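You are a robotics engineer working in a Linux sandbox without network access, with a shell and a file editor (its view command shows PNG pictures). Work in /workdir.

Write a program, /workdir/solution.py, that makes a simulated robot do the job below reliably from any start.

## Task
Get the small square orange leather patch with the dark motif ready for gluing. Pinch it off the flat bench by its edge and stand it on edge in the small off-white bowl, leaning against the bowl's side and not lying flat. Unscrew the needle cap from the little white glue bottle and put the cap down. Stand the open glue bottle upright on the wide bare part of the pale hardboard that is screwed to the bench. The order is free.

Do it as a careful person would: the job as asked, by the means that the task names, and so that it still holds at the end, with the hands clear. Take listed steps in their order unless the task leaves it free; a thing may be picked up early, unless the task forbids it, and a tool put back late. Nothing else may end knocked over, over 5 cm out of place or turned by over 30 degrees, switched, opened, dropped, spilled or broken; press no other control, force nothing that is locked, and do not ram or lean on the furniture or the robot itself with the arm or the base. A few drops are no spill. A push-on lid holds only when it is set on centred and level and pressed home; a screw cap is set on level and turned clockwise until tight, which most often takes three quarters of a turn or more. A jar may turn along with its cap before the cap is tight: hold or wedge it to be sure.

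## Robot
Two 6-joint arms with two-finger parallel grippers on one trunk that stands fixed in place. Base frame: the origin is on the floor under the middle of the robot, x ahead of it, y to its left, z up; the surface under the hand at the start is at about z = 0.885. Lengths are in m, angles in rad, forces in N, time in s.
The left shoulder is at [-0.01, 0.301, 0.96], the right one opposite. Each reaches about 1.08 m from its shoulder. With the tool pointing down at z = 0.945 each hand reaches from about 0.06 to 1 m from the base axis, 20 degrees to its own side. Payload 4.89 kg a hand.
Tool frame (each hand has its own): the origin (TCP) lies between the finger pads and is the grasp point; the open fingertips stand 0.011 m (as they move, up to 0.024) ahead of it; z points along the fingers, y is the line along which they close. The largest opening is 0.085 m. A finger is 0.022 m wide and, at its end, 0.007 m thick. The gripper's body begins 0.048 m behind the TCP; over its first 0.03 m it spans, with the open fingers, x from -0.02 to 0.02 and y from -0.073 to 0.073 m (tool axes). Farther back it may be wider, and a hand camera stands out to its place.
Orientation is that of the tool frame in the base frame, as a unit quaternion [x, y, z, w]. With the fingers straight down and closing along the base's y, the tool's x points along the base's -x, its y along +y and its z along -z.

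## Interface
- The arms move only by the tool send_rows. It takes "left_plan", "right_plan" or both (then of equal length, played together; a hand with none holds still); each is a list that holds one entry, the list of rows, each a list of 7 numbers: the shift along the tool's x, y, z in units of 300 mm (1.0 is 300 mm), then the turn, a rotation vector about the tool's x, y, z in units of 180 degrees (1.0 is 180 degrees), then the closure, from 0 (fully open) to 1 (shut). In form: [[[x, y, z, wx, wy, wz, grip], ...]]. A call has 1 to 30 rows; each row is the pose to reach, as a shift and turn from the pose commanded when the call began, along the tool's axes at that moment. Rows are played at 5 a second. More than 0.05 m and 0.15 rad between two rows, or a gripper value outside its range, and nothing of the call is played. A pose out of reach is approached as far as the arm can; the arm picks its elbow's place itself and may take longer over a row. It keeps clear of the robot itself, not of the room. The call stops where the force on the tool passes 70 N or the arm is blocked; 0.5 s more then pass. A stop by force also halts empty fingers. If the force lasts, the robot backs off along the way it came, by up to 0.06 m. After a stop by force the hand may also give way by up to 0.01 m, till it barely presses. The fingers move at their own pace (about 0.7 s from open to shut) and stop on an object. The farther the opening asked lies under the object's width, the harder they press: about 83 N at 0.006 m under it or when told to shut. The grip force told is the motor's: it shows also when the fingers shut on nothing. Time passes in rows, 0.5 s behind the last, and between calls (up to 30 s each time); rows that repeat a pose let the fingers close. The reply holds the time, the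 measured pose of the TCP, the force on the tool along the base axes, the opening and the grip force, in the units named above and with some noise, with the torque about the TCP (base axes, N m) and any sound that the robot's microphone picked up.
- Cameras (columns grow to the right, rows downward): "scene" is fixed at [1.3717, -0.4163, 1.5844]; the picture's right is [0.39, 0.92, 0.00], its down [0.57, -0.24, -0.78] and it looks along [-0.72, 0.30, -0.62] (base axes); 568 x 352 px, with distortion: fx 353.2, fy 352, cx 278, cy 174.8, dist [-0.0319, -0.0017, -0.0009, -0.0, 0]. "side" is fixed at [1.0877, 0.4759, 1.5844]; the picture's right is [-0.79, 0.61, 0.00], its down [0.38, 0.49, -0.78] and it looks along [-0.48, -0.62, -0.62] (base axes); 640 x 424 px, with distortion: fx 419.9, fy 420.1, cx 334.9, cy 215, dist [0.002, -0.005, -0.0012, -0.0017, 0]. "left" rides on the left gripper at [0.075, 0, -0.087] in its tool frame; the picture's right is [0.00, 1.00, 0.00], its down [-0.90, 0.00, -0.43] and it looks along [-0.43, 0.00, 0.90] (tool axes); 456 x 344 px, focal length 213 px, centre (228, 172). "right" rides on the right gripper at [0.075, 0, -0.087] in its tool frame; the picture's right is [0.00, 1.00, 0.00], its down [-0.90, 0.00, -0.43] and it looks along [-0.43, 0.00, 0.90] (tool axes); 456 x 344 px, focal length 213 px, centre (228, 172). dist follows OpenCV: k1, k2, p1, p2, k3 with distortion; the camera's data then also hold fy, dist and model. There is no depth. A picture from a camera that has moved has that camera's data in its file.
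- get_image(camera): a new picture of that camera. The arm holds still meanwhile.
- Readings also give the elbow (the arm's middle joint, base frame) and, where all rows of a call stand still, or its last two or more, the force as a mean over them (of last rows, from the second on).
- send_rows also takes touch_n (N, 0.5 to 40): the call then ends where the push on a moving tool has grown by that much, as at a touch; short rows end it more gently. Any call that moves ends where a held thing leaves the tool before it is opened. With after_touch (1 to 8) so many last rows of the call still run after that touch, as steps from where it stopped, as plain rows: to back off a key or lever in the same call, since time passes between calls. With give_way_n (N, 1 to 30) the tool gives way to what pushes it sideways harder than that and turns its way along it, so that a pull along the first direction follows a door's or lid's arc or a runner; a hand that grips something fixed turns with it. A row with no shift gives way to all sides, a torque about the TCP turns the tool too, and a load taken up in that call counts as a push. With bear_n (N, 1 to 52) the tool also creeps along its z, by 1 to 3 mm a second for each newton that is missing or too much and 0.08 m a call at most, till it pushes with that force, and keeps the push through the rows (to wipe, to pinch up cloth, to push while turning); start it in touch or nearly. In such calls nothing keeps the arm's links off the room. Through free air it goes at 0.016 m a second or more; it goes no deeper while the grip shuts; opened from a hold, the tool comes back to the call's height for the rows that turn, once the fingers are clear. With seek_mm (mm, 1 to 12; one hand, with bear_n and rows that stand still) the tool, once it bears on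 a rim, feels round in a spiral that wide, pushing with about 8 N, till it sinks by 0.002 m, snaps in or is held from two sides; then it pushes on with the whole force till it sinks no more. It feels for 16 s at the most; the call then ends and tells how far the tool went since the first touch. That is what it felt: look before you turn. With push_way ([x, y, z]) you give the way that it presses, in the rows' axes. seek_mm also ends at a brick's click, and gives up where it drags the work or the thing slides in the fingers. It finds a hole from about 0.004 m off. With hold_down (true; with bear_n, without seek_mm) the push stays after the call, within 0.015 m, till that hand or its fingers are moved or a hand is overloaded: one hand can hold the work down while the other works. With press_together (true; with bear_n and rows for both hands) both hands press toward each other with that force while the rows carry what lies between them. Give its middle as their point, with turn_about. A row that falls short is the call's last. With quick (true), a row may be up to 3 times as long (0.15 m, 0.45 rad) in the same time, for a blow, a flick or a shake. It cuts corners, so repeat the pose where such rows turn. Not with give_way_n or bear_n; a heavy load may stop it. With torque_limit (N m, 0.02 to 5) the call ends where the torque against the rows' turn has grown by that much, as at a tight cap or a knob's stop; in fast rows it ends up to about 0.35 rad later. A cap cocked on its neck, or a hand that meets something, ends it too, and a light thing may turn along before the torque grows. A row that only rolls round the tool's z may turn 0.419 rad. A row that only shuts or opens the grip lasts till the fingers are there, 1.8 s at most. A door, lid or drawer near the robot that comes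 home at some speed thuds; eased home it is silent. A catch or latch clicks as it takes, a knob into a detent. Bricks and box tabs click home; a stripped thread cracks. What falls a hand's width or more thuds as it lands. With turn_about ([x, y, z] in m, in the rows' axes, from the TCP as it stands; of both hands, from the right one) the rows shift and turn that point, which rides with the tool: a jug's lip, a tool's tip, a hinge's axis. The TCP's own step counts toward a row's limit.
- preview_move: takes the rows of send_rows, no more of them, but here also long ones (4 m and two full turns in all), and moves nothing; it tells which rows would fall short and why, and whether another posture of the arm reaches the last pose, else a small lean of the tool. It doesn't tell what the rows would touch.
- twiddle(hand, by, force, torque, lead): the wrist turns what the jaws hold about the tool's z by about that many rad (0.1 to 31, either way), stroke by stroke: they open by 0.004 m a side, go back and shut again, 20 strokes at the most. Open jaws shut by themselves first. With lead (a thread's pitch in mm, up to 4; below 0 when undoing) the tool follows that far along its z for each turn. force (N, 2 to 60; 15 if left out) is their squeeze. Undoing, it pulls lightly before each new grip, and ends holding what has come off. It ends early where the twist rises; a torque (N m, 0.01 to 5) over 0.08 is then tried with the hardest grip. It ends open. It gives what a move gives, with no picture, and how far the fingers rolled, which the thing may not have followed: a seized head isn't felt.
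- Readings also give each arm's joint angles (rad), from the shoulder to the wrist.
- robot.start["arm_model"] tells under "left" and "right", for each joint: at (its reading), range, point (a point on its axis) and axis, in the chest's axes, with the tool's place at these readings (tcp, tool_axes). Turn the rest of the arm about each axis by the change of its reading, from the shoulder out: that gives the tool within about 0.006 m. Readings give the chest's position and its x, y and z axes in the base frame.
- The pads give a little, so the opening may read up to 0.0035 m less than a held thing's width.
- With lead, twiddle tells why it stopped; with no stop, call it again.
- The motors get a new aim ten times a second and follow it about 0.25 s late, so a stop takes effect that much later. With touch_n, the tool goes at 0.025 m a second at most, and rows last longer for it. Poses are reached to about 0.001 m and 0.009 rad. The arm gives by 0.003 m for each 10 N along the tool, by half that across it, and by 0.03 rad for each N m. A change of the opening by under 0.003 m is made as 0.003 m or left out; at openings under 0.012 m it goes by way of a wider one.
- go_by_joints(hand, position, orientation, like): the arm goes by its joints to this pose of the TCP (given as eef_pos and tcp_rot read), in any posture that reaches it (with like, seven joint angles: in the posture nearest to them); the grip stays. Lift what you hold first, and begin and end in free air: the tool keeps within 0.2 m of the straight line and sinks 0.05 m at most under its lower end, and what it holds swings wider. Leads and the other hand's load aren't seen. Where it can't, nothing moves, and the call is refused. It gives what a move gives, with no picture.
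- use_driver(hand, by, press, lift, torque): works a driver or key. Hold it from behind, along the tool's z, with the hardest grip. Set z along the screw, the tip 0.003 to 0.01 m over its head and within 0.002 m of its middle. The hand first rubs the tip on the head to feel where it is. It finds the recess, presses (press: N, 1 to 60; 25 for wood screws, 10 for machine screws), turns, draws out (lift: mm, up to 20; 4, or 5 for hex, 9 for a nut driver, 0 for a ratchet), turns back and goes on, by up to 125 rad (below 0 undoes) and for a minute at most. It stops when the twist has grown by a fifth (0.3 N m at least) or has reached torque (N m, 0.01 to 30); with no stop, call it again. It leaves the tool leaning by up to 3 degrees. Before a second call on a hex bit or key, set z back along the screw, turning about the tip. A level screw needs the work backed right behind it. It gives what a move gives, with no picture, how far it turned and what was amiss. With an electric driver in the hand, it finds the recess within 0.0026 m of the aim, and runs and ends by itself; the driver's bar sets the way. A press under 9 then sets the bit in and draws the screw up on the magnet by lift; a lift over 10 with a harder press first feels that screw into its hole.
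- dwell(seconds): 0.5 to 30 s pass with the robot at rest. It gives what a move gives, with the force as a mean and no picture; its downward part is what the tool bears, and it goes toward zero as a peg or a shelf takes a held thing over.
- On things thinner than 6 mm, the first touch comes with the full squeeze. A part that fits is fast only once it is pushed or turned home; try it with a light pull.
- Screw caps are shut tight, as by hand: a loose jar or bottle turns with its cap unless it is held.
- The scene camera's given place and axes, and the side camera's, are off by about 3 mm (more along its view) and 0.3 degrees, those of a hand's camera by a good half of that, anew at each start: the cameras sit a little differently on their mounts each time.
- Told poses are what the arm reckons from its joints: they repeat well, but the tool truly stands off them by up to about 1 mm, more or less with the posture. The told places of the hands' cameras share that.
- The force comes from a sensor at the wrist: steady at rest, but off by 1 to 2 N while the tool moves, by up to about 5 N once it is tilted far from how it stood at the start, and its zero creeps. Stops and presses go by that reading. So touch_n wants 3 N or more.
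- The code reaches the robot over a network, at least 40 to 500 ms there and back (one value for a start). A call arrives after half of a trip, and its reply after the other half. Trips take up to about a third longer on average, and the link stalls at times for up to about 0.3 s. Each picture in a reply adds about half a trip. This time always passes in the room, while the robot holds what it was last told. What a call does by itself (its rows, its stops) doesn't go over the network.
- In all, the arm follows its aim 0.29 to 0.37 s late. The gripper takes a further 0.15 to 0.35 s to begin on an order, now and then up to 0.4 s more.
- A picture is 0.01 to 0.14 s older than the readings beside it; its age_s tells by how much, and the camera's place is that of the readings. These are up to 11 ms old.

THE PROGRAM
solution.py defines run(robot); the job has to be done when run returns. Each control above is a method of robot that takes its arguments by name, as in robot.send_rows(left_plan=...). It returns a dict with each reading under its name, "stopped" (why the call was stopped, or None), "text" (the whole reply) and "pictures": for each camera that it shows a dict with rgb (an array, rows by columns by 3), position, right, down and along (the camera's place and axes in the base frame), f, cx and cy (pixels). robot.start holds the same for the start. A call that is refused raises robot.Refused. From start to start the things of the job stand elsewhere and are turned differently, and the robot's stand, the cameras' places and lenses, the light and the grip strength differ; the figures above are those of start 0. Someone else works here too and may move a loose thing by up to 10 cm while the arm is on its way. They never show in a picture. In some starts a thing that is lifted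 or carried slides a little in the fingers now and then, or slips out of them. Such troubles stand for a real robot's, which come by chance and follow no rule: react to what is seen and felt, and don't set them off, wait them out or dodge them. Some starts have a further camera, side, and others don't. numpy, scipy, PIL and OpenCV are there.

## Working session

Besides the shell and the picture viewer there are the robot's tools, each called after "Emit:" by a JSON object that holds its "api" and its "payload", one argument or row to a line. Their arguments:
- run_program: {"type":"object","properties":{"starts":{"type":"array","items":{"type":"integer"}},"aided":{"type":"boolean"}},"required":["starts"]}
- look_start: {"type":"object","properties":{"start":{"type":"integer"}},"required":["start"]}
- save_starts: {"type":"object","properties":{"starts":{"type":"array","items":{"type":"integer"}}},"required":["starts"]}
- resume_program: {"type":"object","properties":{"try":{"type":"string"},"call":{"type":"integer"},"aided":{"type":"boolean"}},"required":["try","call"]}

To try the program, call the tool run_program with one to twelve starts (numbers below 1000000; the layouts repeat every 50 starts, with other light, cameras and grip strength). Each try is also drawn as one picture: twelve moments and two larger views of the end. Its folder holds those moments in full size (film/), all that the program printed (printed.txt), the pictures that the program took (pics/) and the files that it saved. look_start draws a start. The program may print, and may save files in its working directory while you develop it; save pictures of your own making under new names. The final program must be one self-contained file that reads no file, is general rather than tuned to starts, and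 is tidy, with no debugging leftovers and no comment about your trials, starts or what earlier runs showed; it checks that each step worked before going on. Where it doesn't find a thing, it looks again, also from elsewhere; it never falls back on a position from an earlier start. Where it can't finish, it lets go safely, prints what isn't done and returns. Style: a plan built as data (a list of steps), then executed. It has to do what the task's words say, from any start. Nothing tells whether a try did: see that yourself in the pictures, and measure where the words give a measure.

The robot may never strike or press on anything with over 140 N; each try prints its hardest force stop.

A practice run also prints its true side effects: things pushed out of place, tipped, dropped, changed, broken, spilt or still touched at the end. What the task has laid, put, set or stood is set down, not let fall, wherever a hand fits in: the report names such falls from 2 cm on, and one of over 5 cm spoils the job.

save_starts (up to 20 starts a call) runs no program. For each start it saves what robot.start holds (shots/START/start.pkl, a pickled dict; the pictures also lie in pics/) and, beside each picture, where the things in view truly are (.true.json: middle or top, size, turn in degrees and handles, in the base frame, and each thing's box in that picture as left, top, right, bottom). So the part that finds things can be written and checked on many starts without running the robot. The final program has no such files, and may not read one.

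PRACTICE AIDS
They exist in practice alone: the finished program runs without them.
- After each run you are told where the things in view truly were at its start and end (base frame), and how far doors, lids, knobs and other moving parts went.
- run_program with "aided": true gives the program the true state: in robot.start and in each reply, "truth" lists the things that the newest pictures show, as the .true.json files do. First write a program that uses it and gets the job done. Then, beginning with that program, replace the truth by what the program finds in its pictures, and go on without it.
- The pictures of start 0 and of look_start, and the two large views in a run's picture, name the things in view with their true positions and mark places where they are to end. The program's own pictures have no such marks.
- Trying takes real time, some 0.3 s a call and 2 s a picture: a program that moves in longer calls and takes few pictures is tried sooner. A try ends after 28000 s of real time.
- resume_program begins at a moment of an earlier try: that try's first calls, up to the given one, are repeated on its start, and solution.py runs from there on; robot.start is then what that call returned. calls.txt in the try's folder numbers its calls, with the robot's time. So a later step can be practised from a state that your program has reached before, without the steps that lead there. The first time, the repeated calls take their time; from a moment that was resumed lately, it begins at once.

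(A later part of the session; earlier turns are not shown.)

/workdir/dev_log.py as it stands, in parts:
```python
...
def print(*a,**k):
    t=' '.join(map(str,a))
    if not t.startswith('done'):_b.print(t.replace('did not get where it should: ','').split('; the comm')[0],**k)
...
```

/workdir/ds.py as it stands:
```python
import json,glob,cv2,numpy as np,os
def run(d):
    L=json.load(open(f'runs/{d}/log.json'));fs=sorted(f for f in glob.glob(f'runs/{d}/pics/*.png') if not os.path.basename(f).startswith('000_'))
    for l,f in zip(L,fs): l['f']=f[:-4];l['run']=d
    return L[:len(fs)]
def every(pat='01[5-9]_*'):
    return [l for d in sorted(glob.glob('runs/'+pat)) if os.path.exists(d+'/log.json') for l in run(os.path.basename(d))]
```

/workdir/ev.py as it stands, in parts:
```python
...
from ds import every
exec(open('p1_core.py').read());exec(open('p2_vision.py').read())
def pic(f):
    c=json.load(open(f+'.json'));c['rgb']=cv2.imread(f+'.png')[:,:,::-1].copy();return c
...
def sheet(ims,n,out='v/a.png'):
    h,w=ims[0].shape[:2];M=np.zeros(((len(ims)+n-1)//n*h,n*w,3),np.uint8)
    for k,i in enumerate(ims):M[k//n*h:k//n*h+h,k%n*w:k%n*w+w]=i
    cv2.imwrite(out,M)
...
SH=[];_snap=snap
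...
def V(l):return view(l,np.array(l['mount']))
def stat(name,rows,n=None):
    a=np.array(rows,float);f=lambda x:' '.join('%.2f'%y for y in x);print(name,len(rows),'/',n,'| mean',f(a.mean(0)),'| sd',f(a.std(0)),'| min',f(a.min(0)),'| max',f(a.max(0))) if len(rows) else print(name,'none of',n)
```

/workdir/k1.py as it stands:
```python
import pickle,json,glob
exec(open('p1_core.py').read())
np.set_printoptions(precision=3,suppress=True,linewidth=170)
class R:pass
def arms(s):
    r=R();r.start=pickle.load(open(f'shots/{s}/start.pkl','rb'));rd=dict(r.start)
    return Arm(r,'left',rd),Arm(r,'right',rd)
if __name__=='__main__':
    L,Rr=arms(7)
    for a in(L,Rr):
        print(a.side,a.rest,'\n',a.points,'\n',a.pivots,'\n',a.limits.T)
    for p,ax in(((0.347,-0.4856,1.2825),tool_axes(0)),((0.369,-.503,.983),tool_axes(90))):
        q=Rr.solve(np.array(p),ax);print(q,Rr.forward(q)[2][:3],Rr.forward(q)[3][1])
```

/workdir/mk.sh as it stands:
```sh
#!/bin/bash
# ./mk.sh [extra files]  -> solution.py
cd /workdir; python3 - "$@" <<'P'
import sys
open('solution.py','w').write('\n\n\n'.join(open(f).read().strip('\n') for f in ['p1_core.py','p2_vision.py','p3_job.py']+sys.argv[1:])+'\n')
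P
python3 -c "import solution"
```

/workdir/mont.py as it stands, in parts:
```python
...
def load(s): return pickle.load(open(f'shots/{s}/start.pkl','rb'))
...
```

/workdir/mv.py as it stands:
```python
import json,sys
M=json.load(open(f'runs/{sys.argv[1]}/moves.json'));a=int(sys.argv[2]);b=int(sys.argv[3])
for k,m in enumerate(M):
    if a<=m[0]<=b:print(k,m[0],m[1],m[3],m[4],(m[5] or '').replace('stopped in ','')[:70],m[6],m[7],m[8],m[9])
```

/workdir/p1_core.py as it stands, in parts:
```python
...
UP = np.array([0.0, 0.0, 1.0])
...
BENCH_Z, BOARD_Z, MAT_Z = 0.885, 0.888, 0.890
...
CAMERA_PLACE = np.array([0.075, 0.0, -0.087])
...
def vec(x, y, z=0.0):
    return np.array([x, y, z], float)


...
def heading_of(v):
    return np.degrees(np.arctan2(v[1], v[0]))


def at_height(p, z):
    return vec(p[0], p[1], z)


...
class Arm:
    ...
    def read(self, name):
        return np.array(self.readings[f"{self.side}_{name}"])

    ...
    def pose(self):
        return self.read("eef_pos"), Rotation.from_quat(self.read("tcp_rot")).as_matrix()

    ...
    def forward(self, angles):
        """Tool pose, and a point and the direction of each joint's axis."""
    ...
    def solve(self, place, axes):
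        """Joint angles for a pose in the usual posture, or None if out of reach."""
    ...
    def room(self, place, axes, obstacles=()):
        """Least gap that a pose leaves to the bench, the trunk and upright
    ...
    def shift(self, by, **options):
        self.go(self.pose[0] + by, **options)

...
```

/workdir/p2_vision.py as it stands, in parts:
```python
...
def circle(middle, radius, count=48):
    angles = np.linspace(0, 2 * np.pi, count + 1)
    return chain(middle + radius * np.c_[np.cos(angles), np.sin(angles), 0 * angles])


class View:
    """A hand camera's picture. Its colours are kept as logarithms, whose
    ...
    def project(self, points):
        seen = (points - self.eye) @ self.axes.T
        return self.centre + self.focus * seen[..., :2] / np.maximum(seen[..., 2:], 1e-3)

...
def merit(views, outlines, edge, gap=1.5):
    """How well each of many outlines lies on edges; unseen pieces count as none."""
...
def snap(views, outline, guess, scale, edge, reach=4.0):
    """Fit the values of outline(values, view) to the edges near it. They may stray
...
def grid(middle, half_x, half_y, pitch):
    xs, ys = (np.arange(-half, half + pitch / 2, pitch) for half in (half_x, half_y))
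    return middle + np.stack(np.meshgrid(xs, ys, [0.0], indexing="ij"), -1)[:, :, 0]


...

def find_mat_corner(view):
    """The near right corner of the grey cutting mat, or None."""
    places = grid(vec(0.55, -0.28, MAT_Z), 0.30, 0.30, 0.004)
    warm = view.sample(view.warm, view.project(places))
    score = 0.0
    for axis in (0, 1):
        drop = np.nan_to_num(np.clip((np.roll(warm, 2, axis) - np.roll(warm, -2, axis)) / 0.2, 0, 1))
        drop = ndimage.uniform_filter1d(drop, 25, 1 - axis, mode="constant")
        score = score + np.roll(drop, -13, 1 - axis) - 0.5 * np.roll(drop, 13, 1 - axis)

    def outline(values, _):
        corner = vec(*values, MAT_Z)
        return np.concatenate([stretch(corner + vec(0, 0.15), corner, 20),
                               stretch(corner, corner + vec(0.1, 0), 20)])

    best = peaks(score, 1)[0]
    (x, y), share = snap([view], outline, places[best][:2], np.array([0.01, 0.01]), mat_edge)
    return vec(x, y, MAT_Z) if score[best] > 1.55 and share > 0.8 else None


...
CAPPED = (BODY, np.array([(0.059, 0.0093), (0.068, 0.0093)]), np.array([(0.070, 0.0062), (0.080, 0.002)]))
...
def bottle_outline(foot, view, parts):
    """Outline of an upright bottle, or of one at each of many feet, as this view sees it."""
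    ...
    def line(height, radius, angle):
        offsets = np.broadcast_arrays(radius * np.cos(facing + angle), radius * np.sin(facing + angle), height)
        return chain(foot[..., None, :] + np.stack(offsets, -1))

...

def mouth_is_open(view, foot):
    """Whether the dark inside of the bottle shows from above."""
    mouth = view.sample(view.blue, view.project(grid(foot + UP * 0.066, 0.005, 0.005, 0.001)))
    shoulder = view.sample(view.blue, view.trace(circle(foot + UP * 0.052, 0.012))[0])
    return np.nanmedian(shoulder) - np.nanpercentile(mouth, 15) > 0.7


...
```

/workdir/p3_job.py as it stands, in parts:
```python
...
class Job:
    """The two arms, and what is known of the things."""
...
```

View /workdir/v/a.png

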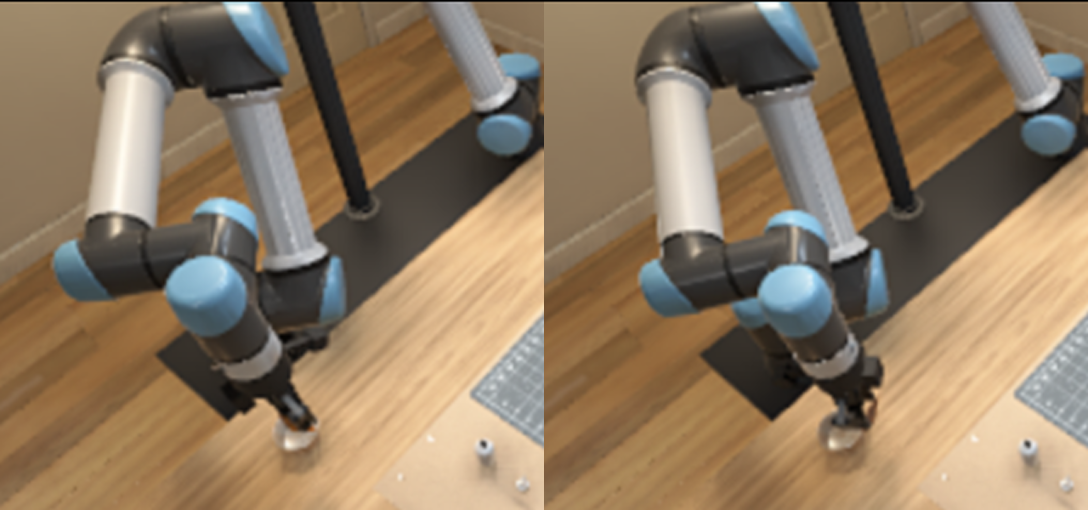

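```bash
cd /workdir && cat > k2.py <<'E'
from k1 import *
import ds
rows=[]
for s in range(40):
    fs=glob.glob(f'shots/{s}/pics/*.true.json')+glob.glob(f'shots/{s}/*.true.json');T={}
    for f in fs:
        j=json.load(open(f))
        for t in (j if isinstance(j,list) else j['things']):T[t['name']]=t
    h=T.get('bare hardboard',{}).get('top');b=T.get('dye dish',{}).get('centre');p=T.get('square leather patch',{}).get('centre')
    rows.append((s,h and h[:2],b and b[:2],p and p[:2]))
for r in sorted(rows,key=lambda r:(r[1] or [0])[0]):
    if (r[1] or [0])[0]<.7:print(r)
import collections;print(collections.Counter(tuple(r[1] or ()) for r in rows))
L,Rr=arms(7)
best={}
for l in ds.every('0[2-3]*'):
    if 'bare hardboard' not in l['truth']:continue
    a=L if l['side']=='left' else Rr;q=a.solve(np.array(l['p']),np.array(l['R']))
    if q is None:continue
    k=(l['truth']['bare hardboard']['top'][0],l['side'])
    if k not in best or q[0]<best[k][0]:best[k]=(round(q[0],2),l['run'],l['tag'])
print(best)
E
python3 k2.py; python3 mv.py 030_start11 330 640 | grep -v ' use ' | cut -c1-150
```

```text
(7, [0.66, -0.375], [0.381, -0.46], [0.352, 0.118])
(14, [0.66, -0.375], [0.277, -0.161], [0.284, 0.02])
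(32, [0.66, -0.375], [0.316, -0.436], [0.285, 0.179])
(37, [0.66, -0.375], [0.314, -0.346], [0.323, -0.031])
Counter({(0.71, -0.375): 11, (0.71, -0.325): 9, (0.76, -0.375): 6, (0.71, -0.425): 5, (0.66, -0.375): 4, (0.76, -0.425): 3, (0.76, -0.325): 1, (0.71, -0.275): 1})
{(0.76, 'right'): (np.float64(-0.94), '029_start3', 'see_both'), (0.76, 'left'): (np.float64(-0.03), '028_start1', 'locate_bottle'), (0.71, 'right'): (np.float64(-1.08), '030_start16', 'look_again'), (0.71, 'left'): (np.float64(-0.04), '029_start12', 'locate_bottle'), (0.66, 'right'): (np.float64(-0.59), '030_start7', 'look_into_bowl'), (0.66, 'left'): (np.float64(0.02), '030_start14', 'locate_bottle')}
116 332.5 lookouts r 13  [0.3493, -0.3302, 1.2794] 0.0536 0.0 [0.7, -0.7, -2.1]
117 335.9 pinch_patch r 1  [0.3495, -0.3302, 1.2794] 0.0505 0.1 [0.6, -0.5, -2.0]
118 340.0 pinch_patch r 15  [0.4629, -0.0692, 1.0408] 0.0505 0.1 [-1.9, -1.9, 0.1]
119 342.4 pinch_patch r 7  [0.4628, -0.0703, 0.9569] 0.0505 0.0 [-1.8, -1.7, 0.4]
120 345.7 pinch_patch r 8  [0.4637, -0.0684, 0.9176] 0.0505 0.1 [-1.4, -1.7, 0.6]
121 347.9 pinch_patch r 2  [0.4653, -0.0685, 0.9133] 0.0505 0.0 [-1.9, -1.2, 0.2]
122 350.8 pinch_patch r 14 row 10 (right hand): the force on the tool changed by as much as was a [0.4652, -0.0692, 0.906] 0.0505 0.0 [-0.5, -2.4, 0.9
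123 352.3 pinch_patch r 2  [0.4652, -0.0692, 0.9059] 0.0505 0.5 [-1.0, -2.6, 3.1]
124 354.6 pinch_patch r 1  [0.4654, -0.0684, 0.9067] 0.0422 6.1 [-1.3, -0.3, 5.5]
125 356.2 pinch_patch r 3  [0.4654, -0.0684, 0.9067] 0.0422 5.8 [-0.8, -0.6, 5.5]
126 358.9 pinch_patch r 8  [0.4649, -0.0691, 0.9232] 0.0422 5.8 [-0.9, -1.5, -1.3]
127 362.5 carry_patch r 9  [0.4649, -0.0688, 0.9819] 0.0422 5.4 [-2.0, -1.7, 0.1]
128 366.3 carry_patch r 14  [0.4645, -0.0692, 0.9818] 0.0422 5.3 [0.8, -1.1, -0.6]
129 369.3 hover_by_bowl r 9  [0.5427, -0.2139, 0.9814] 0.0422 5.7 [-0.7, -0.7, -0.8]
130 374.4 lower_into_bowl r 9  [0.4852, -0.2353, 0.9814] 0.0422 6.5 [1.6, 0.3, -0.9]
131 378.0 lower_into_bowl r 9  [0.4874, -0.2346, 0.9448] 0.0422 6.2 [0.1, 0.1, -0.2]
132 381.6 lean_patch r 9  [0.4963, -0.2313, 0.9443] 0.0422 6.0 [-0.2, 0.1, -0.6]
133 383.1 lean_patch r 2  [0.4961, -0.2321, 0.9441] 0.0422 6.3 [-0.2, 0.0, -1.1]
134 386.8 lean_patch r 16 row 14 (right hand): the force on the tool changed by as much as was a [0.4954, -0.232, 0.9394] 0.0422 6.0 [0.6, -0.4, -0.4]
135 388.3 lean_patch r 1  [0.4954, -0.232, 0.9395] 0.0475 0.1 [0.4, -0.6, -1.0]
136 391.7 lean_patch r 12  [0.4771, -0.239, 0.9803] 0.0475 0.0 [1.2, -0.4, -1.6]
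137 393.3 look_into_bowl r 2  [0.4771, -0.2388, 0.9967] 0.0475 0.1 [0.4, -0.6, -1.2]
138 395.9 look_into_bowl r 8  [0.5427, -0.2143, 0.9968] 0.0475 0.0 [-0.2, -1.6, -0.7]
139 398.9 empty_bowl r 1  [0.5427, -0.2143, 0.9969] 0.0851 0.1 [-0.2, -1.1, -0.8]
140 400.6 empty_bowl r 3  [0.5429, -0.2143, 1.0403] 0.0851 0.1 [0.0, -0.9, -0.9]
141 403.8 empty_bowl r 11  [0.5219, -0.2481, 1.0404] 0.0851 0.1 [1.0, -0.6, -0.9]
142 407.2 empty_bowl r 12  [0.4997, -0.2828, 1.04] 0.0851 0.0 [1.0, -0.5, -0.4]
143 408.8 empty_bowl r 3  [0.5001, -0.2828, 0.965] 0.0851 0.0 [-0.2, -0.6, -0.3]
144 414.4 empty_bowl r 19  [0.4871, -0.2344, 0.9156] 0.0851 0.0 [0.8, -1.9, -0.5]
145 416.0 empty_bowl r 1  [0.4872, -0.2346, 0.916] 0.0756 33.6 [0.8, -2.3, 1.0]
146 417.6 empty_bowl r 3  [0.4872, -0.2346, 0.916] 0.0756 33.9 [0.6, -2.0, 0.9]
147 420.3 empty_bowl r 8  [0.4868, -0.2342, 0.9352] 0.0756 33.3 [0.6, -0.9, -2.4]
148 423.9 empty_bowl r 10  [0.4715, -0.1765, 0.9358] 0.0752 34.3 [0.7, -1.1, 0.0]
149 429.8 empty_bowl r 24  [0.4718, -0.1764, 0.9331] 0.0745 30.8 [-1.2, -1.4, -0.6]
150 431.9 empty_bowl r 5  [0.4718, -0.1765, 0.9331] 0.0745 30.5 [-1.2, -1.4, -0.9]
151 433.6 empty_bowl r 3  [0.4719, -0.1766, 0.9508] 0.0745 30.8 [-0.8, -1.0, -1.0]
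152 439.5 empty_bowl r 24  [0.4879, -0.235, 0.9452] 0.0745 30.4 [-3.4, 0.4, 12.3]
153 440.8 empty_bowl r 1  [0.4879, -0.2349, 0.9452] 0.0745 30.3 [-3.1, 0.4, 12.3]
154 442.3 empty_bowl r 8 row 3 (right hand): the force on the tool changed by as much as was as [0.4877, -0.2355, 0.9449] 0.0745 30.5 [0.1, -0.9, -0.3
155 443.9 empty_bowl r 1  [0.4878, -0.2346, 0.945] 0.0851 0.1 [0.4, -0.4, -0.3]
156 447.3 empty_bowl r 12  [0.4998, -0.2827, 0.9945] 0.0851 0.1 [0.2, -0.8, -1.1]
157 449.0 lookouts r 3  [0.4996, -0.2826, 1.0406] 0.0851 0.0 [0.4, -2.0, -1.4]
158 452.4 lookouts r 12  [0.4251, -0.3066, 1.1597] 0.0851 0.0 [0.9, -1.0, -0.9]
159 456.1 lookouts r 13  [0.3508, -0.3292, 1.2807] 0.0851 0.0 [1.0, -0.6, -1.1]
160 461.1 look_into_bowl r 14  [0.5361, -0.2018, 0.9969] 0.0851 0.1 [0.7, -0.9, -0.4]
161 463.5 empty_bowl r 1  [0.5361, -0.2019, 0.997] 0.0851 0.0 [0.7, -1.0, -0.2]
162 465.1 empty_bowl r 3  [0.5365, -0.202, 1.0407] 0.0851 0.1 [0.7, -1.6, -1.7]
163 468.5 empty_bowl r 12  [0.5206, -0.2337, 1.0403] 0.0851 0.0 [1.2, -0.9, -0.7]
164 472.0 empty_bowl r 12  [0.5051, -0.2652, 1.0396] 0.0851 0.0 [0.5, -0.6, 0.1]
165 473.7 empty_bowl r 3  [0.5046, -0.2653, 0.9654] 0.0851 0.0 [0.4, -0.9, 0.2]
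166 479.2 empty_bowl r 19  [0.4799, -0.2232, 0.9155] 0.0851 0.0 [0.4, -1.8, -0.1]
167 480.9 empty_bowl r 1  [0.4802, -0.2233, 0.9159] 0.0741 27.6 [1.4, -1.7, 0.5]
168 482.5 empty_bowl r 3  [0.4801, -0.2233, 0.9159] 0.0741 27.3 [0.8, -1.6, 0.7]
169 485.2 empty_bowl r 8  [0.4797, -0.2223, 0.9346] 0.0741 27.2 [0.6, -1.6, -2.0]
170 488.2 empty_bowl r 10  [0.4503, -0.1709, 0.9355] 0.0741 27.2 [0.6, -1.7, -1.7]
171 494.0 empty_bowl r 24  [0.4496, -0.1703, 0.9339] 0.0741 27.4 [-0.9, -0.6, -1.8]
172 496.0 empty_bowl r 5  [0.4495, -0.1704, 0.9339] 0.0741 27.6 [-0.9, -0.9, -1.5]
173 497.7 empty_bowl r 3  [0.4507, -0.1712, 0.9509] 0.0741 27.8 [-1.8, 0.1, -2.0]
174 503.5 empty_bowl r 24  [0.4801, -0.2222, 0.9404] 0.0741 27.3 [0.7, -1.0, -2.1]
175 504.8 empty_bowl r 1  [0.4801, -0.2221, 0.9404] 0.0741 27.1 [0.7, -1.6, -2.1]
176 507.2 empty_bowl r 7  [0.4801, -0.222, 0.9235] 0.0741 27.3 [0.6, -1.3, -0.7]
177 510.4 empty_bowl r 17 row 11 (right hand): the force on the tool changed by as much as was a [0.48, -0.2225, 0.916] 0.0741 26.5 [1.1, -1.2, -0.4]
178 512.1 empty_bowl r 1  [0.48, -0.2225, 0.916] 0.0851 0.0 [0.9, -1.0, -0.5]
179 515.6 empty_bowl r 12  [0.5042, -0.2654, 0.9656] 0.0851 0.0 [0.0, -0.8, -1.2]
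180 517.2 lookouts r 3  [0.5044, -0.2653, 1.0401] 0.0851 0.0 [0.3, -0.7, -1.0]
181 520.9 lookouts r 13  [0.4274, -0.2975, 1.1595] 0.0851 0.1 [0.8, -0.7, -0.6]
182 524.8 lookouts r 14  [0.3502, -0.3304, 1.2796] 0.0851 0.1 [0.5, -0.5, -1.3]
184 530.9 pinch_patch l 1  [0.3992, 0.4603, 1.1979] 0.0505 0.1 [0.0, -0.2, 0.5]
185 536.7 pinch_patch l 24  [0.4043, -0.1032, 1.0522] 0.0505 0.1 [-1.5, -0.1, -0.1]
186 538.5 pinch_patch l 4  [0.4047, -0.1483, 1.04] 0.0505 0.1 [-1.7, -0.4, -0.2]
187 541.0 pinch_patch l 7  [0.4061, -0.1485, 0.9566] 0.0505 0.1 [-1.5, -0.3, 0.0]
188 544.4 pinch_patch l 8  [0.4095, -0.1457, 0.9182] 0.0505 0.0 [-1.8, 0.0, 0.1]
189 546.5 pinch_patch l 2  [0.4099, -0.145, 0.9125] 0.0505 0.1 [-1.6, -0.4, 0.0]
190 549.8 pinch_patch l 14  [0.4097, -0.1448, 0.9062] 0.0505 0.0 [-1.8, -0.4, -0.7]
191 551.2 let_go l 10  [0.4097, -0.1448, 0.9061] 0.0505 0.0 [-1.7, -0.2, -0.5]
192 553.8 look_into_bowl l 7  [0.4098, -0.1452, 0.9967] 0.0505 0.2 [-1.5, -0.7, -0.8]
193 558.1 look_into_bowl l 16  [0.4724, -0.1735, 0.9965] 0.0505 0.1 [-1.0, -0.3, -0.6]
194 562.7 look_into_bowl l 18  [0.5338, -0.2028, 0.9978] 0.0505 0.1 [0.0, 0.4, -0.2]
198 574.7 lookouts r 8  [0.3498, -0.33, 1.28] 0.0851 0.0 [0.9, -1.2, -0.9]
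200 580.1 pinch_patch l 1  [0.3993, 0.4596, 1.2002] 0.0505 0.0 [0.2, -0.3, 0.1]
201 586.0 pinch_patch l 24  [0.4049, -0.1036, 1.0498] 0.0505 0.1 [-1.2, -0.5, -0.5]
202 587.9 pinch_patch l 4  [0.4054, -0.1487, 1.0388] 0.0505 0.0 [-1.5, 0.1, -0.2]
203 590.3 pinch_patch l 7  [0.4059, -0.1489, 0.9557] 0.0505 0.0 [-1.3, -0.2, -0.4]
204 593.7 pinch_patch l 8  [0.4096, -0.1457, 0.9184] 0.0505 0.0 [-1.4, -0.4, 0.1]
205 595.8 pinch_patch l 2  [0.4096, -0.1448, 0.9124] 0.0505 0.0 [-1.5, -0.3, -0.2]
206 599.1 pinch_patch l 14  [0.4097, -0.1448, 0.906] 0.0505 0.0 [-1.3, -0.6, 0.1]
207 600.7 let_go l 10  [0.4097, -0.1448, 0.906] 0.0505 0.0 [-1.4, -0.8, -0.1]
208 603.3 look_into_bowl l 7  [0.4103, -0.1452, 0.9965] 0.0505 0.0 [-1.4, -0.2, -1.0]
209 607.7 look_into_bowl l 16  [0.4723, -0.1738, 0.9969] 0.0505 0.0 [-0.8, 0.0, -0.2]
210 612.4 look_into_bowl l 18  [0.5345, -0.202, 0.9969] 0.0505 0.1 [0.2, -0.3, 0.4]
214 624.6 lookouts r 9  [0.35, -0.3299, 1.2794] 0.0851 0.1 [-0.2, -1.4, -1.2]
216 630.1 pinch_patch l 1  [0.4025, 0.4601, 1.1996] 0.0505 0.0 [0.7, -0.5, -0.2]
217 636.1 pinch_patch l 24  [0.4035, -0.1041, 1.0526] 0.0505 0.1 [-0.5, 0.0, 0.2]
218 638.0 pinch_patch l 4  [0.4036, -0.1488, 1.0408] 0.0505 0.1 [-1.6, -0.2, 0.6]
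```

```bash
cd /workdir && cat > dev_peek.py <<'E'
def run(robot):
    job=Job(robot);arm=job.left;arm.closure=1-.0265/.085
    def peek(tag):
        r=robot.get_image(camera='left')
        t=[t for t in r['truth'] if t['name']=='glue bottle'][0]
        print(tag,round(arm.readings['t'],1),arm.pose[0],arm.read('gripper_width'),arm.read('gripper_force'),t['centre'],t['yaw'],t['tilt'])
    peek('start')
    for k in range(6):
        arm.shift(vec(-.002,.001,.004));peek(k)
    for k in range(4):
        arm.shift(vec(-.04,.005,0),step=.03);peek(k)
E
./mk.sh dev_peek.py; grep -n "54[0-9]\.[0-9] s" runs/030_start11/calls.txt
```

```text
225:225 541.0 s send_rows
226:226 541.5 s get_image
227:227 544.4 s send_rows
228:228 544.8 s get_image
229:229 546.5 s send_rows
230:230 549.8 s send_rows
```

Emit:
{"api": "resume_program", "payload": {
  "try": "030_start13",
  "call": 30,
  "aided": true
}}

```text
start 13: the program ran to its end; ended at 74 s after 21 calls; force stops 0; side effects: glue bottle is still touched; picture: runs/032_start13/film.png
truly, at the start (base frame, m): square leather patch middle [0.421, -0.09, 0.886], turned -161.0 degrees; dye dish middle [0.34, -0.198, 0.903], turned 140.0 degrees; glue bottle middle [0.938, 0.091, 0.923], turned -90.0 degrees; bare hardboard top [0.71, -0.425, 0.888], turned -90.0 degrees; rounded leather panel middle [0.68, 0.213, 0.891], turned -89.0 degrees; rounded leather panel middle [0.686, 0.206, 0.893], turned -86.0 degrees; rounded leather panel middle [0.695, 0.192, 0.896], turned -85.0 degrees; rounded leather panel middle [0.697, 0.197, 0.894], turned -83.0 degrees; lever punch ram middle [0.71, -0.675, 1.066], slid to -0.0 (shut 0.0, open 0.036); rotary tool switch middle [0.641, 0.351, 0.918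], slid to 0.0 (shut 0.0, open 0.007); rosette tooling stamp middle [0.675, -0.556, 0.893], turned -90.0 degrees; rotary tool middle [0.676, 0.347, 0.9], turned -6.0 degrees; leather pocket strip middle [0.703, 0.034, 0.89], turned -86.0 degrees; leather pocket strip middle [0.706, 0.025, 0.892], turned -90.0 degrees; leather pocket strip middle [0.715, 0.013, 0.894], turned -98.0 degrees; leather pocket strip middle [0.717, 0.013, 0.895], turned -98.0 degrees
truly, at the end (base frame, m): square leather patch middle [0.421, -0.09, 0.886], turned -161.0 degrees; dye dish middle [0.34, -0.198, 0.903], turned 140.0 degrees; glue bottle middle [0.765, 0.116, 0.927], turned -96.0 degrees; bare hardboard top [0.71, -0.425, 0.888], turned -90.0 degrees; needle cap middle [0.765, 0.118, 0.972], turned -96.0 degrees; rounded leather panel middle [0.695, 0.192, 0.896], turned -85.0 degrees; rounded leather panel middle [0.697, 0.197, 0.894], turned -83.0 degrees; leather pocket strip middle [0.703, 0.034, 0.89], turned -86.0 degrees; leather pocket strip middle [0.706, 0.025, 0.892], turned -90.0 degrees; rounded leather panel middle [0.686, 0.206, 0.893], turned -86.0 degrees; leather pocket strip middle [0.717, 0.013, 0.895], turned -98.0 degrees; leather pocket strip middle [0.715, 0.013, 0.894], turned -98.0 degrees; rounded leather panel middle [0.68, 0.213, 0.891], turned -89.0 degrees; grid mat middle [0.779, 0.0, 0.889], turned -90.0 degrees; horsehair brush middle [0.94, 0.008, 0.934], turned -100.0 degrees; sanding drum middle [0.776, 0.336, 0.9], turned to 0.0 degrees (shut 0.0, open 360.0)
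truly, parts that move: lever punch ram slides from 0 (shut) to 36 (open) mm: -0 at the start, -0 to -0 on the way, -0 at the end; rotary tool switch slides from 0 (shut) to 7 (open) mm: 0 at the start, 0 to 0 on the way, 0 at the end; lever punch lever turns from 0 (shut) to 90 (open) degrees: -0 at the start, -0 to -0 on the way, -0 at the end; sanding drum turns from 0 (shut) to 360 (open) degrees: 0 at the start, 0 to 0 on the way, 0 at the end
start 57.0 [0.929  0.0947 0.9359] 0.0296 30.5 [0.938, 0.09, 0.923] -91.0 0
0 58.5 [0.927  0.095  0.9398] 0.0296 31.1 [0.936, 0.091, 0.926] -91.0 0
1 60.0 [0.9245 0.0967 0.9441] 0.0296 30.7 [0.934, 0.092, 0.931] -91.0 0
2 61.5 [0.9237 0.0977 0.9479] 0.0296 31.2 [0.932, 0.093, 0.935] -91.0 0
3 63.0 [0.921  0.0984 0.9523] 0.0296 31.3 [0.93, 0.094, 0.939] -91.0 0
4 65.4 [0.9188 0.1    0.9567] 0.0289 26.8 [0.927, 0.096, 0.923] -96.0 0
5 66.9 [0.9174 0.1008 0.9607] 0.0289 26.7 [0.925, 0.097, 0.926] -96.0 0
0 68.6 [0.8774 0.1055 0.9604] 0.0289 26.9 [0.885, 0.102, 0.926] -96.0 0
1 70.4 [0.8371 0.1098 0.9602] 0.0289 27.0 [0.845, 0.106, 0.926] -96.0 0
2 72.1 [0.7969 0.1154 0.9606] 0.0289 27.1 [0.805, 0.111, 0.926] -96.0 0
3 73.8 [0.7573 0.1202 0.9614] 0.0289 27.5 [0.765, 0.116, 0.927] -96.0 0
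```

```bash
cd /workdir && cat > dev_peek.py <<'E'
def run(robot):
    job=Job(robot);arm=job.left;p,a=arm.pose
    np.set_printoptions(precision=3,suppress=True)
    print(arm.read('joint angles'),arm.solve(p,a),heading_of(np.cross(a[:,1],UP)),arm.room(p,a))
    print(arm.forward(arm.solve(p,a))[2])
    for d in (-UP*.005,-a[:,2]*.02,UP*.02):
        print(robot.preview_move(left_plan=[[np.r_[a.T@d/.3,0,0,0,.4].tolist()]])['text'][:400])
E
./mk.sh dev_peek.py
```

```text
(no output)
```

Emit:
{"api": "resume_program", "payload": {
  "try": "030_start11",
  "call": 230,
  "aided": true
}}

```text
start 11: the program ran to its end; ended at 551 s after 3 calls; force stops 0; side effects: none; picture: runs/033_start11/film.png
truly, at the start (base frame, m): square leather patch middle [0.449, -0.084, 0.886], turned 9.0 degrees; dye dish middle [0.488, -0.234, 0.903], turned -168.0 degrees; glue bottle middle [0.938, 0.141, 0.923], turned -90.0 degrees; bare hardboard top [0.71, -0.375, 0.888], turned -90.0 degrees; leather pocket strip middle [0.703, 0.084, 0.89], turned -86.0 degrees; leather pocket strip middle [0.706, 0.075, 0.892], turned -90.0 degrees; leather pocket strip middle [0.715, 0.063, 0.894], turned -98.0 degrees; leather pocket strip middle [0.717, 0.063, 0.895], turned -98.0 degrees; rosette tooling stamp middle [0.675, -0.506, 0.893], turned -90.0 degrees; rounded leather panel middle [0.695, 0.242, 0.896], turned -85.0 degrees; rounded leather panel middle [0.686, 0.256, 0.893], turned -86.0 degrees; rounded leather panel middle [0.68, 0.263, 0.891], turned -89.0 degrees; rounded leather panel middle [0.697, 0.247, 0.894], turned -83.0 degrees; lever punch ram middle [0.71, -0.625, 1.066], slid to -0.0 (shut 0.0, open 0.036); camouflage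 wallet blank middle [0.728, -0.104, 0.892], turned -104.0 degrees; grid mat middle [0.779, 0.05, 0.889], turned -90.0 degrees
truly, at the end (base frame, m): square leather patch middle [0.429, -0.136, 0.886], turned -17.0 degrees; dye dish middle [0.48, -0.222, 0.903], turned -165.0 degrees; glue bottle middle [0.636, -0.34, 0.921], turned -56.0 degrees; bare hardboard top [0.71, -0.375, 0.888], turned -90.0 degrees; camouflage wallet blank middle [0.728, -0.104, 0.892], turned -104.0 degrees; needle cap middle [0.718, -0.339, 0.908], turned -75.0 degrees; leather pocket strip middle [0.715, 0.063, 0.894], turned -98.0 degrees; leather pocket strip middle [0.717, 0.063, 0.895], turned -98.0 degrees; leather pocket strip middle [0.706, 0.075, 0.892], turned -90.0 degrees; leather pocket strip middle [0.703, 0.084, 0.89], turned -86.0 degrees; lever punch ram middle [0.71, -0.625, 1.066], slid to -0.0 (shut 0.0, open 0.036); lever punch lever middle [0.738, -0.679, 1.221], turned to -0.0 degrees (shut 0.0, open 90.0); grid mat middle [0.779, 0.05, 0.889], turned -90.0 degrees; rosette tooling stamp middle [0.675, -0.506, 0.893], turned -90.0 degrees
truly, parts that move: lever punch ram slides from 0 (shut) to 36 (open) mm: -0 at the start, -0 to -0 on the way, -0 at the end; lever punch lever turns from 0 (shut) to 90 (open) degrees: -0 at the start, -0 to -0 on the way, -0 at the end; sanding drum turns from 0 (shut) to 360 (open) degrees: 0 at the start, 0 to 0 on the way, 0 at the end
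[ 1.114  0.656  0.     1.621  2.304  2.529 -1.6  ] [ 1.113  0.655  0.     1.62   2.3    2.529 -1.599] -154.68874275061614 0.03269675450908912
[[ 0.06   0.42   0.96 ]
 [-0.064  0.359  0.96 ]
 [ 0.168  0.185  1.297]
 [ 0.3   -0.083  1.043]
 [ 0.186 -0.139  1.043]
 [ 0.305 -0.194  0.988]]
left hand would fall short: row 1 (row 1: the arm would meet the other arm; short by 0.005 m and 0.0 rad; no clear posture reaches the last pose from here; it does with the tool turned by [0.14, 0.07, 0.209] rad about the base axes)
left hand would fall short: row 1 (row 1: the arm would meet the other arm; short by 0.02 m and 0.0 rad; no clear posture reaches the last pose from here; it does with the tool turned by [0.14, 0.07, 0.209] rad about the base axes)
every row is in reach
```

```bash
cd /workdir && ls runs/032_start13/pics | grep left.png; python3 - <<'E'
import cv2,glob,numpy as np
fs=sorted(glob.glob('runs/032_start13/pics/*left.png'))
fs=[f for f in fs if '/000_' not in f]
cv2.imwrite('v/a.png',np.hstack([cv2.imread(fs[k])[:,40:-40] for k in (4,5,10)]))
E
```

```text
040_left.png
043_left.png
045_left.png
047_left.png
049_left.png
052_left.png
054_left.png
056_left.png
058_left.png
061_left.png
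063_left.png
```

View /workdir/v/a.png

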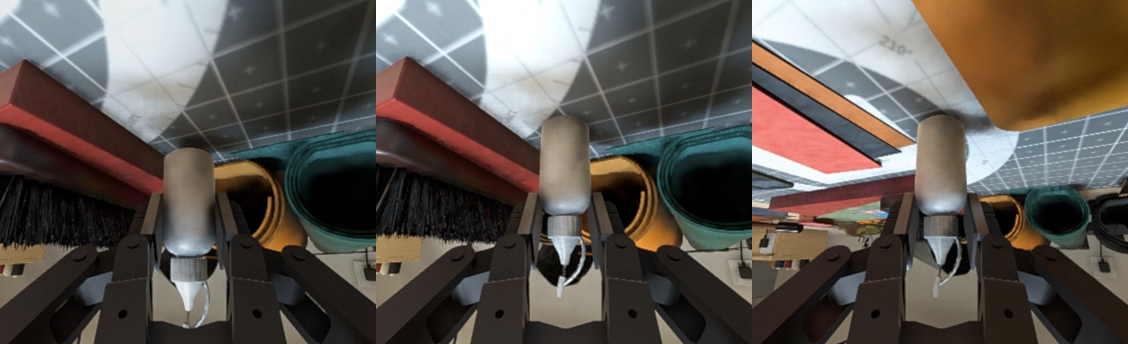

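```bash
cd /workdir && python3 - <<'E'
s=open('p2_vision.py').read()
new='''def find_held_bottle(view, foot):
    """The foot of the bottle in the hand, which may have slid down from where it was; or None."""
    trials = np.concatenate([grid(foot - UP * drop, 0.003, 0.003, 0.0015).reshape(-1, 3)
                             for drop in np.arange(-0.004, 0.03, 0.001)])
    score = merit([view], lambda _: bottle_outline(trials, view, CAPPED), bottle_edge)
    seen, share = snap([view], lambda v, _: bottle_outline(v, view, CAPPED),
                       trials[score.argmax()], np.full(3, 0.002), bottle_edge, 3.0)
    return seen if share > 0.35 else None


def mouth_is_open('''
s=s.replace('def mouth_is_open(',new);open('p2_vision.py','w').write(s)
E
cat > h1.py <<'E'
from ev import *
import collections
rows=[];neg=[]
A=[l for l in every('02[89]_*')+every('030_*') if l['tag']=='grip_bottle' and l['via'][1]=='pick_bottle']
by=collections.defaultdict(list)
for l in A:by[l['run']].append(l)
for r,ls in by.items():
    l=ls[2];l['w']=.0292;v=V(l);c=np.array(l['truth']['glue bottle']['centre']);foot=at_height(c,MAT_Z)
    for up in(0,.02):
        SH.clear();t=time.time();f=find_held_bottle(v,foot+UP*up);rows.append([*((SH[0][0]-foot)*1000),SH[0][1],time.time()-t])
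    SH.clear();find_held_bottle(V(ls[0]),foot+np.array(ls[0]['p'])-np.array(l['p'])+np.array(l['R'])[:,1]*.0);neg.append([SH[0][1]])
stat('held',rows);stat('neg',neg)
l=by['030_start13'][2];foot=at_height(np.array(l['truth']['glue bottle']['centre']),MAT_Z)-np.array(l['p'])
for f in sorted(glob.glob('runs/032_start13/pics/*left.png')):
    c=pic(f[:-4]);R=np.array(l['R']);p=np.array(c['position'])-R@CAMERA_PLACE
    c0=pic(l['f']);p+=np.array(l['p'])-(np.array(c0['position'])-R@CAMERA_PLACE)
    v=View(c,(p,R),.0292,np.array(l['mount']));SH.clear();find_held_bottle(v,foot+p);print((SH[0][0]-foot-p)*1000,round(SH[0][1],2),end=';')
E
python3 h1.py
```

```text
held 40 / None | mean -1.90 0.32 -1.90 0.59 0.09 | sd 1.07 0.36 1.00 0.03 0.01 | min -3.60 -0.46 -3.64 0.53 0.07 | max 0.84 1.16 -0.41 0.64 0.10
neg 20 / None | mean 0.49 | sd 0.04 | min 0.41 | max 0.59
[-2.8  0.6 -0.6] 0.53;[-3.   0.8 -0.7] 0.57;[-2.7  0.6 -1.1] 0.53;[-2.7  0.7 -1. ] 0.59;[-2.6  0.7 -1. ] 0.64;[ -4.2   1.3 -20.5] 0.79;[ -3.8   1.  -21.1] 0.72;[ -3.3   0.7 -21.1] 0.72;[ -3.5   0.7 -21.2] 0.72;[ -2.6   0.4 -22. ] 0.69;[ -3.    0.7 -21.7] 0.72;
```

```bash
cd /workdir && cat > r1.py <<'E'
from ev import *
ims=[]
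for r,k in(('030_start7',None),('030_start17',None)):
    A=every(r);c=[f[1] for l in A for f in l['found'] if f[0]=='find_mat_corner'][0];c=np.array(c)
    l=[l for l in A if l['tag']=='lookouts' and l['side']=='left'] or [l for l in A if l['tag']=='locate_bottle']
    v=V(l[0]);g=grid(c+vec(.05,.25),.42,.42,.0016)
    px=v.project(g).astype(np.float32);i=cv2.remap(cv2.imread(v.f+'.png'),px[...,0],px[...,1],cv2.INTER_CUBIC)
    P_=lambda x,y:(int((y-.25+.42)/.0016),int((x-.05+.42)/.0016))
    pts=[(.40,.41),(.39,.415),(.19,.435),(.06,.435),(.06,.0),(.10,-.075)]
    for a,b in zip(pts,pts[1:]):cv2.line(i,P_(*a),P_(*b),(0,255,0),1)
    for x in(-.3,-.2,-.1,0,.1,.2):cv2.putText(i,str(x),P_(x,-.16),0,.4,(255,0,0));cv2.circle(i,P_(x,-.165),2,(255,0,0))
    ims.append(i)
sheet(ims,2)
E
python3 r1.py
```

```text
(no output)
```

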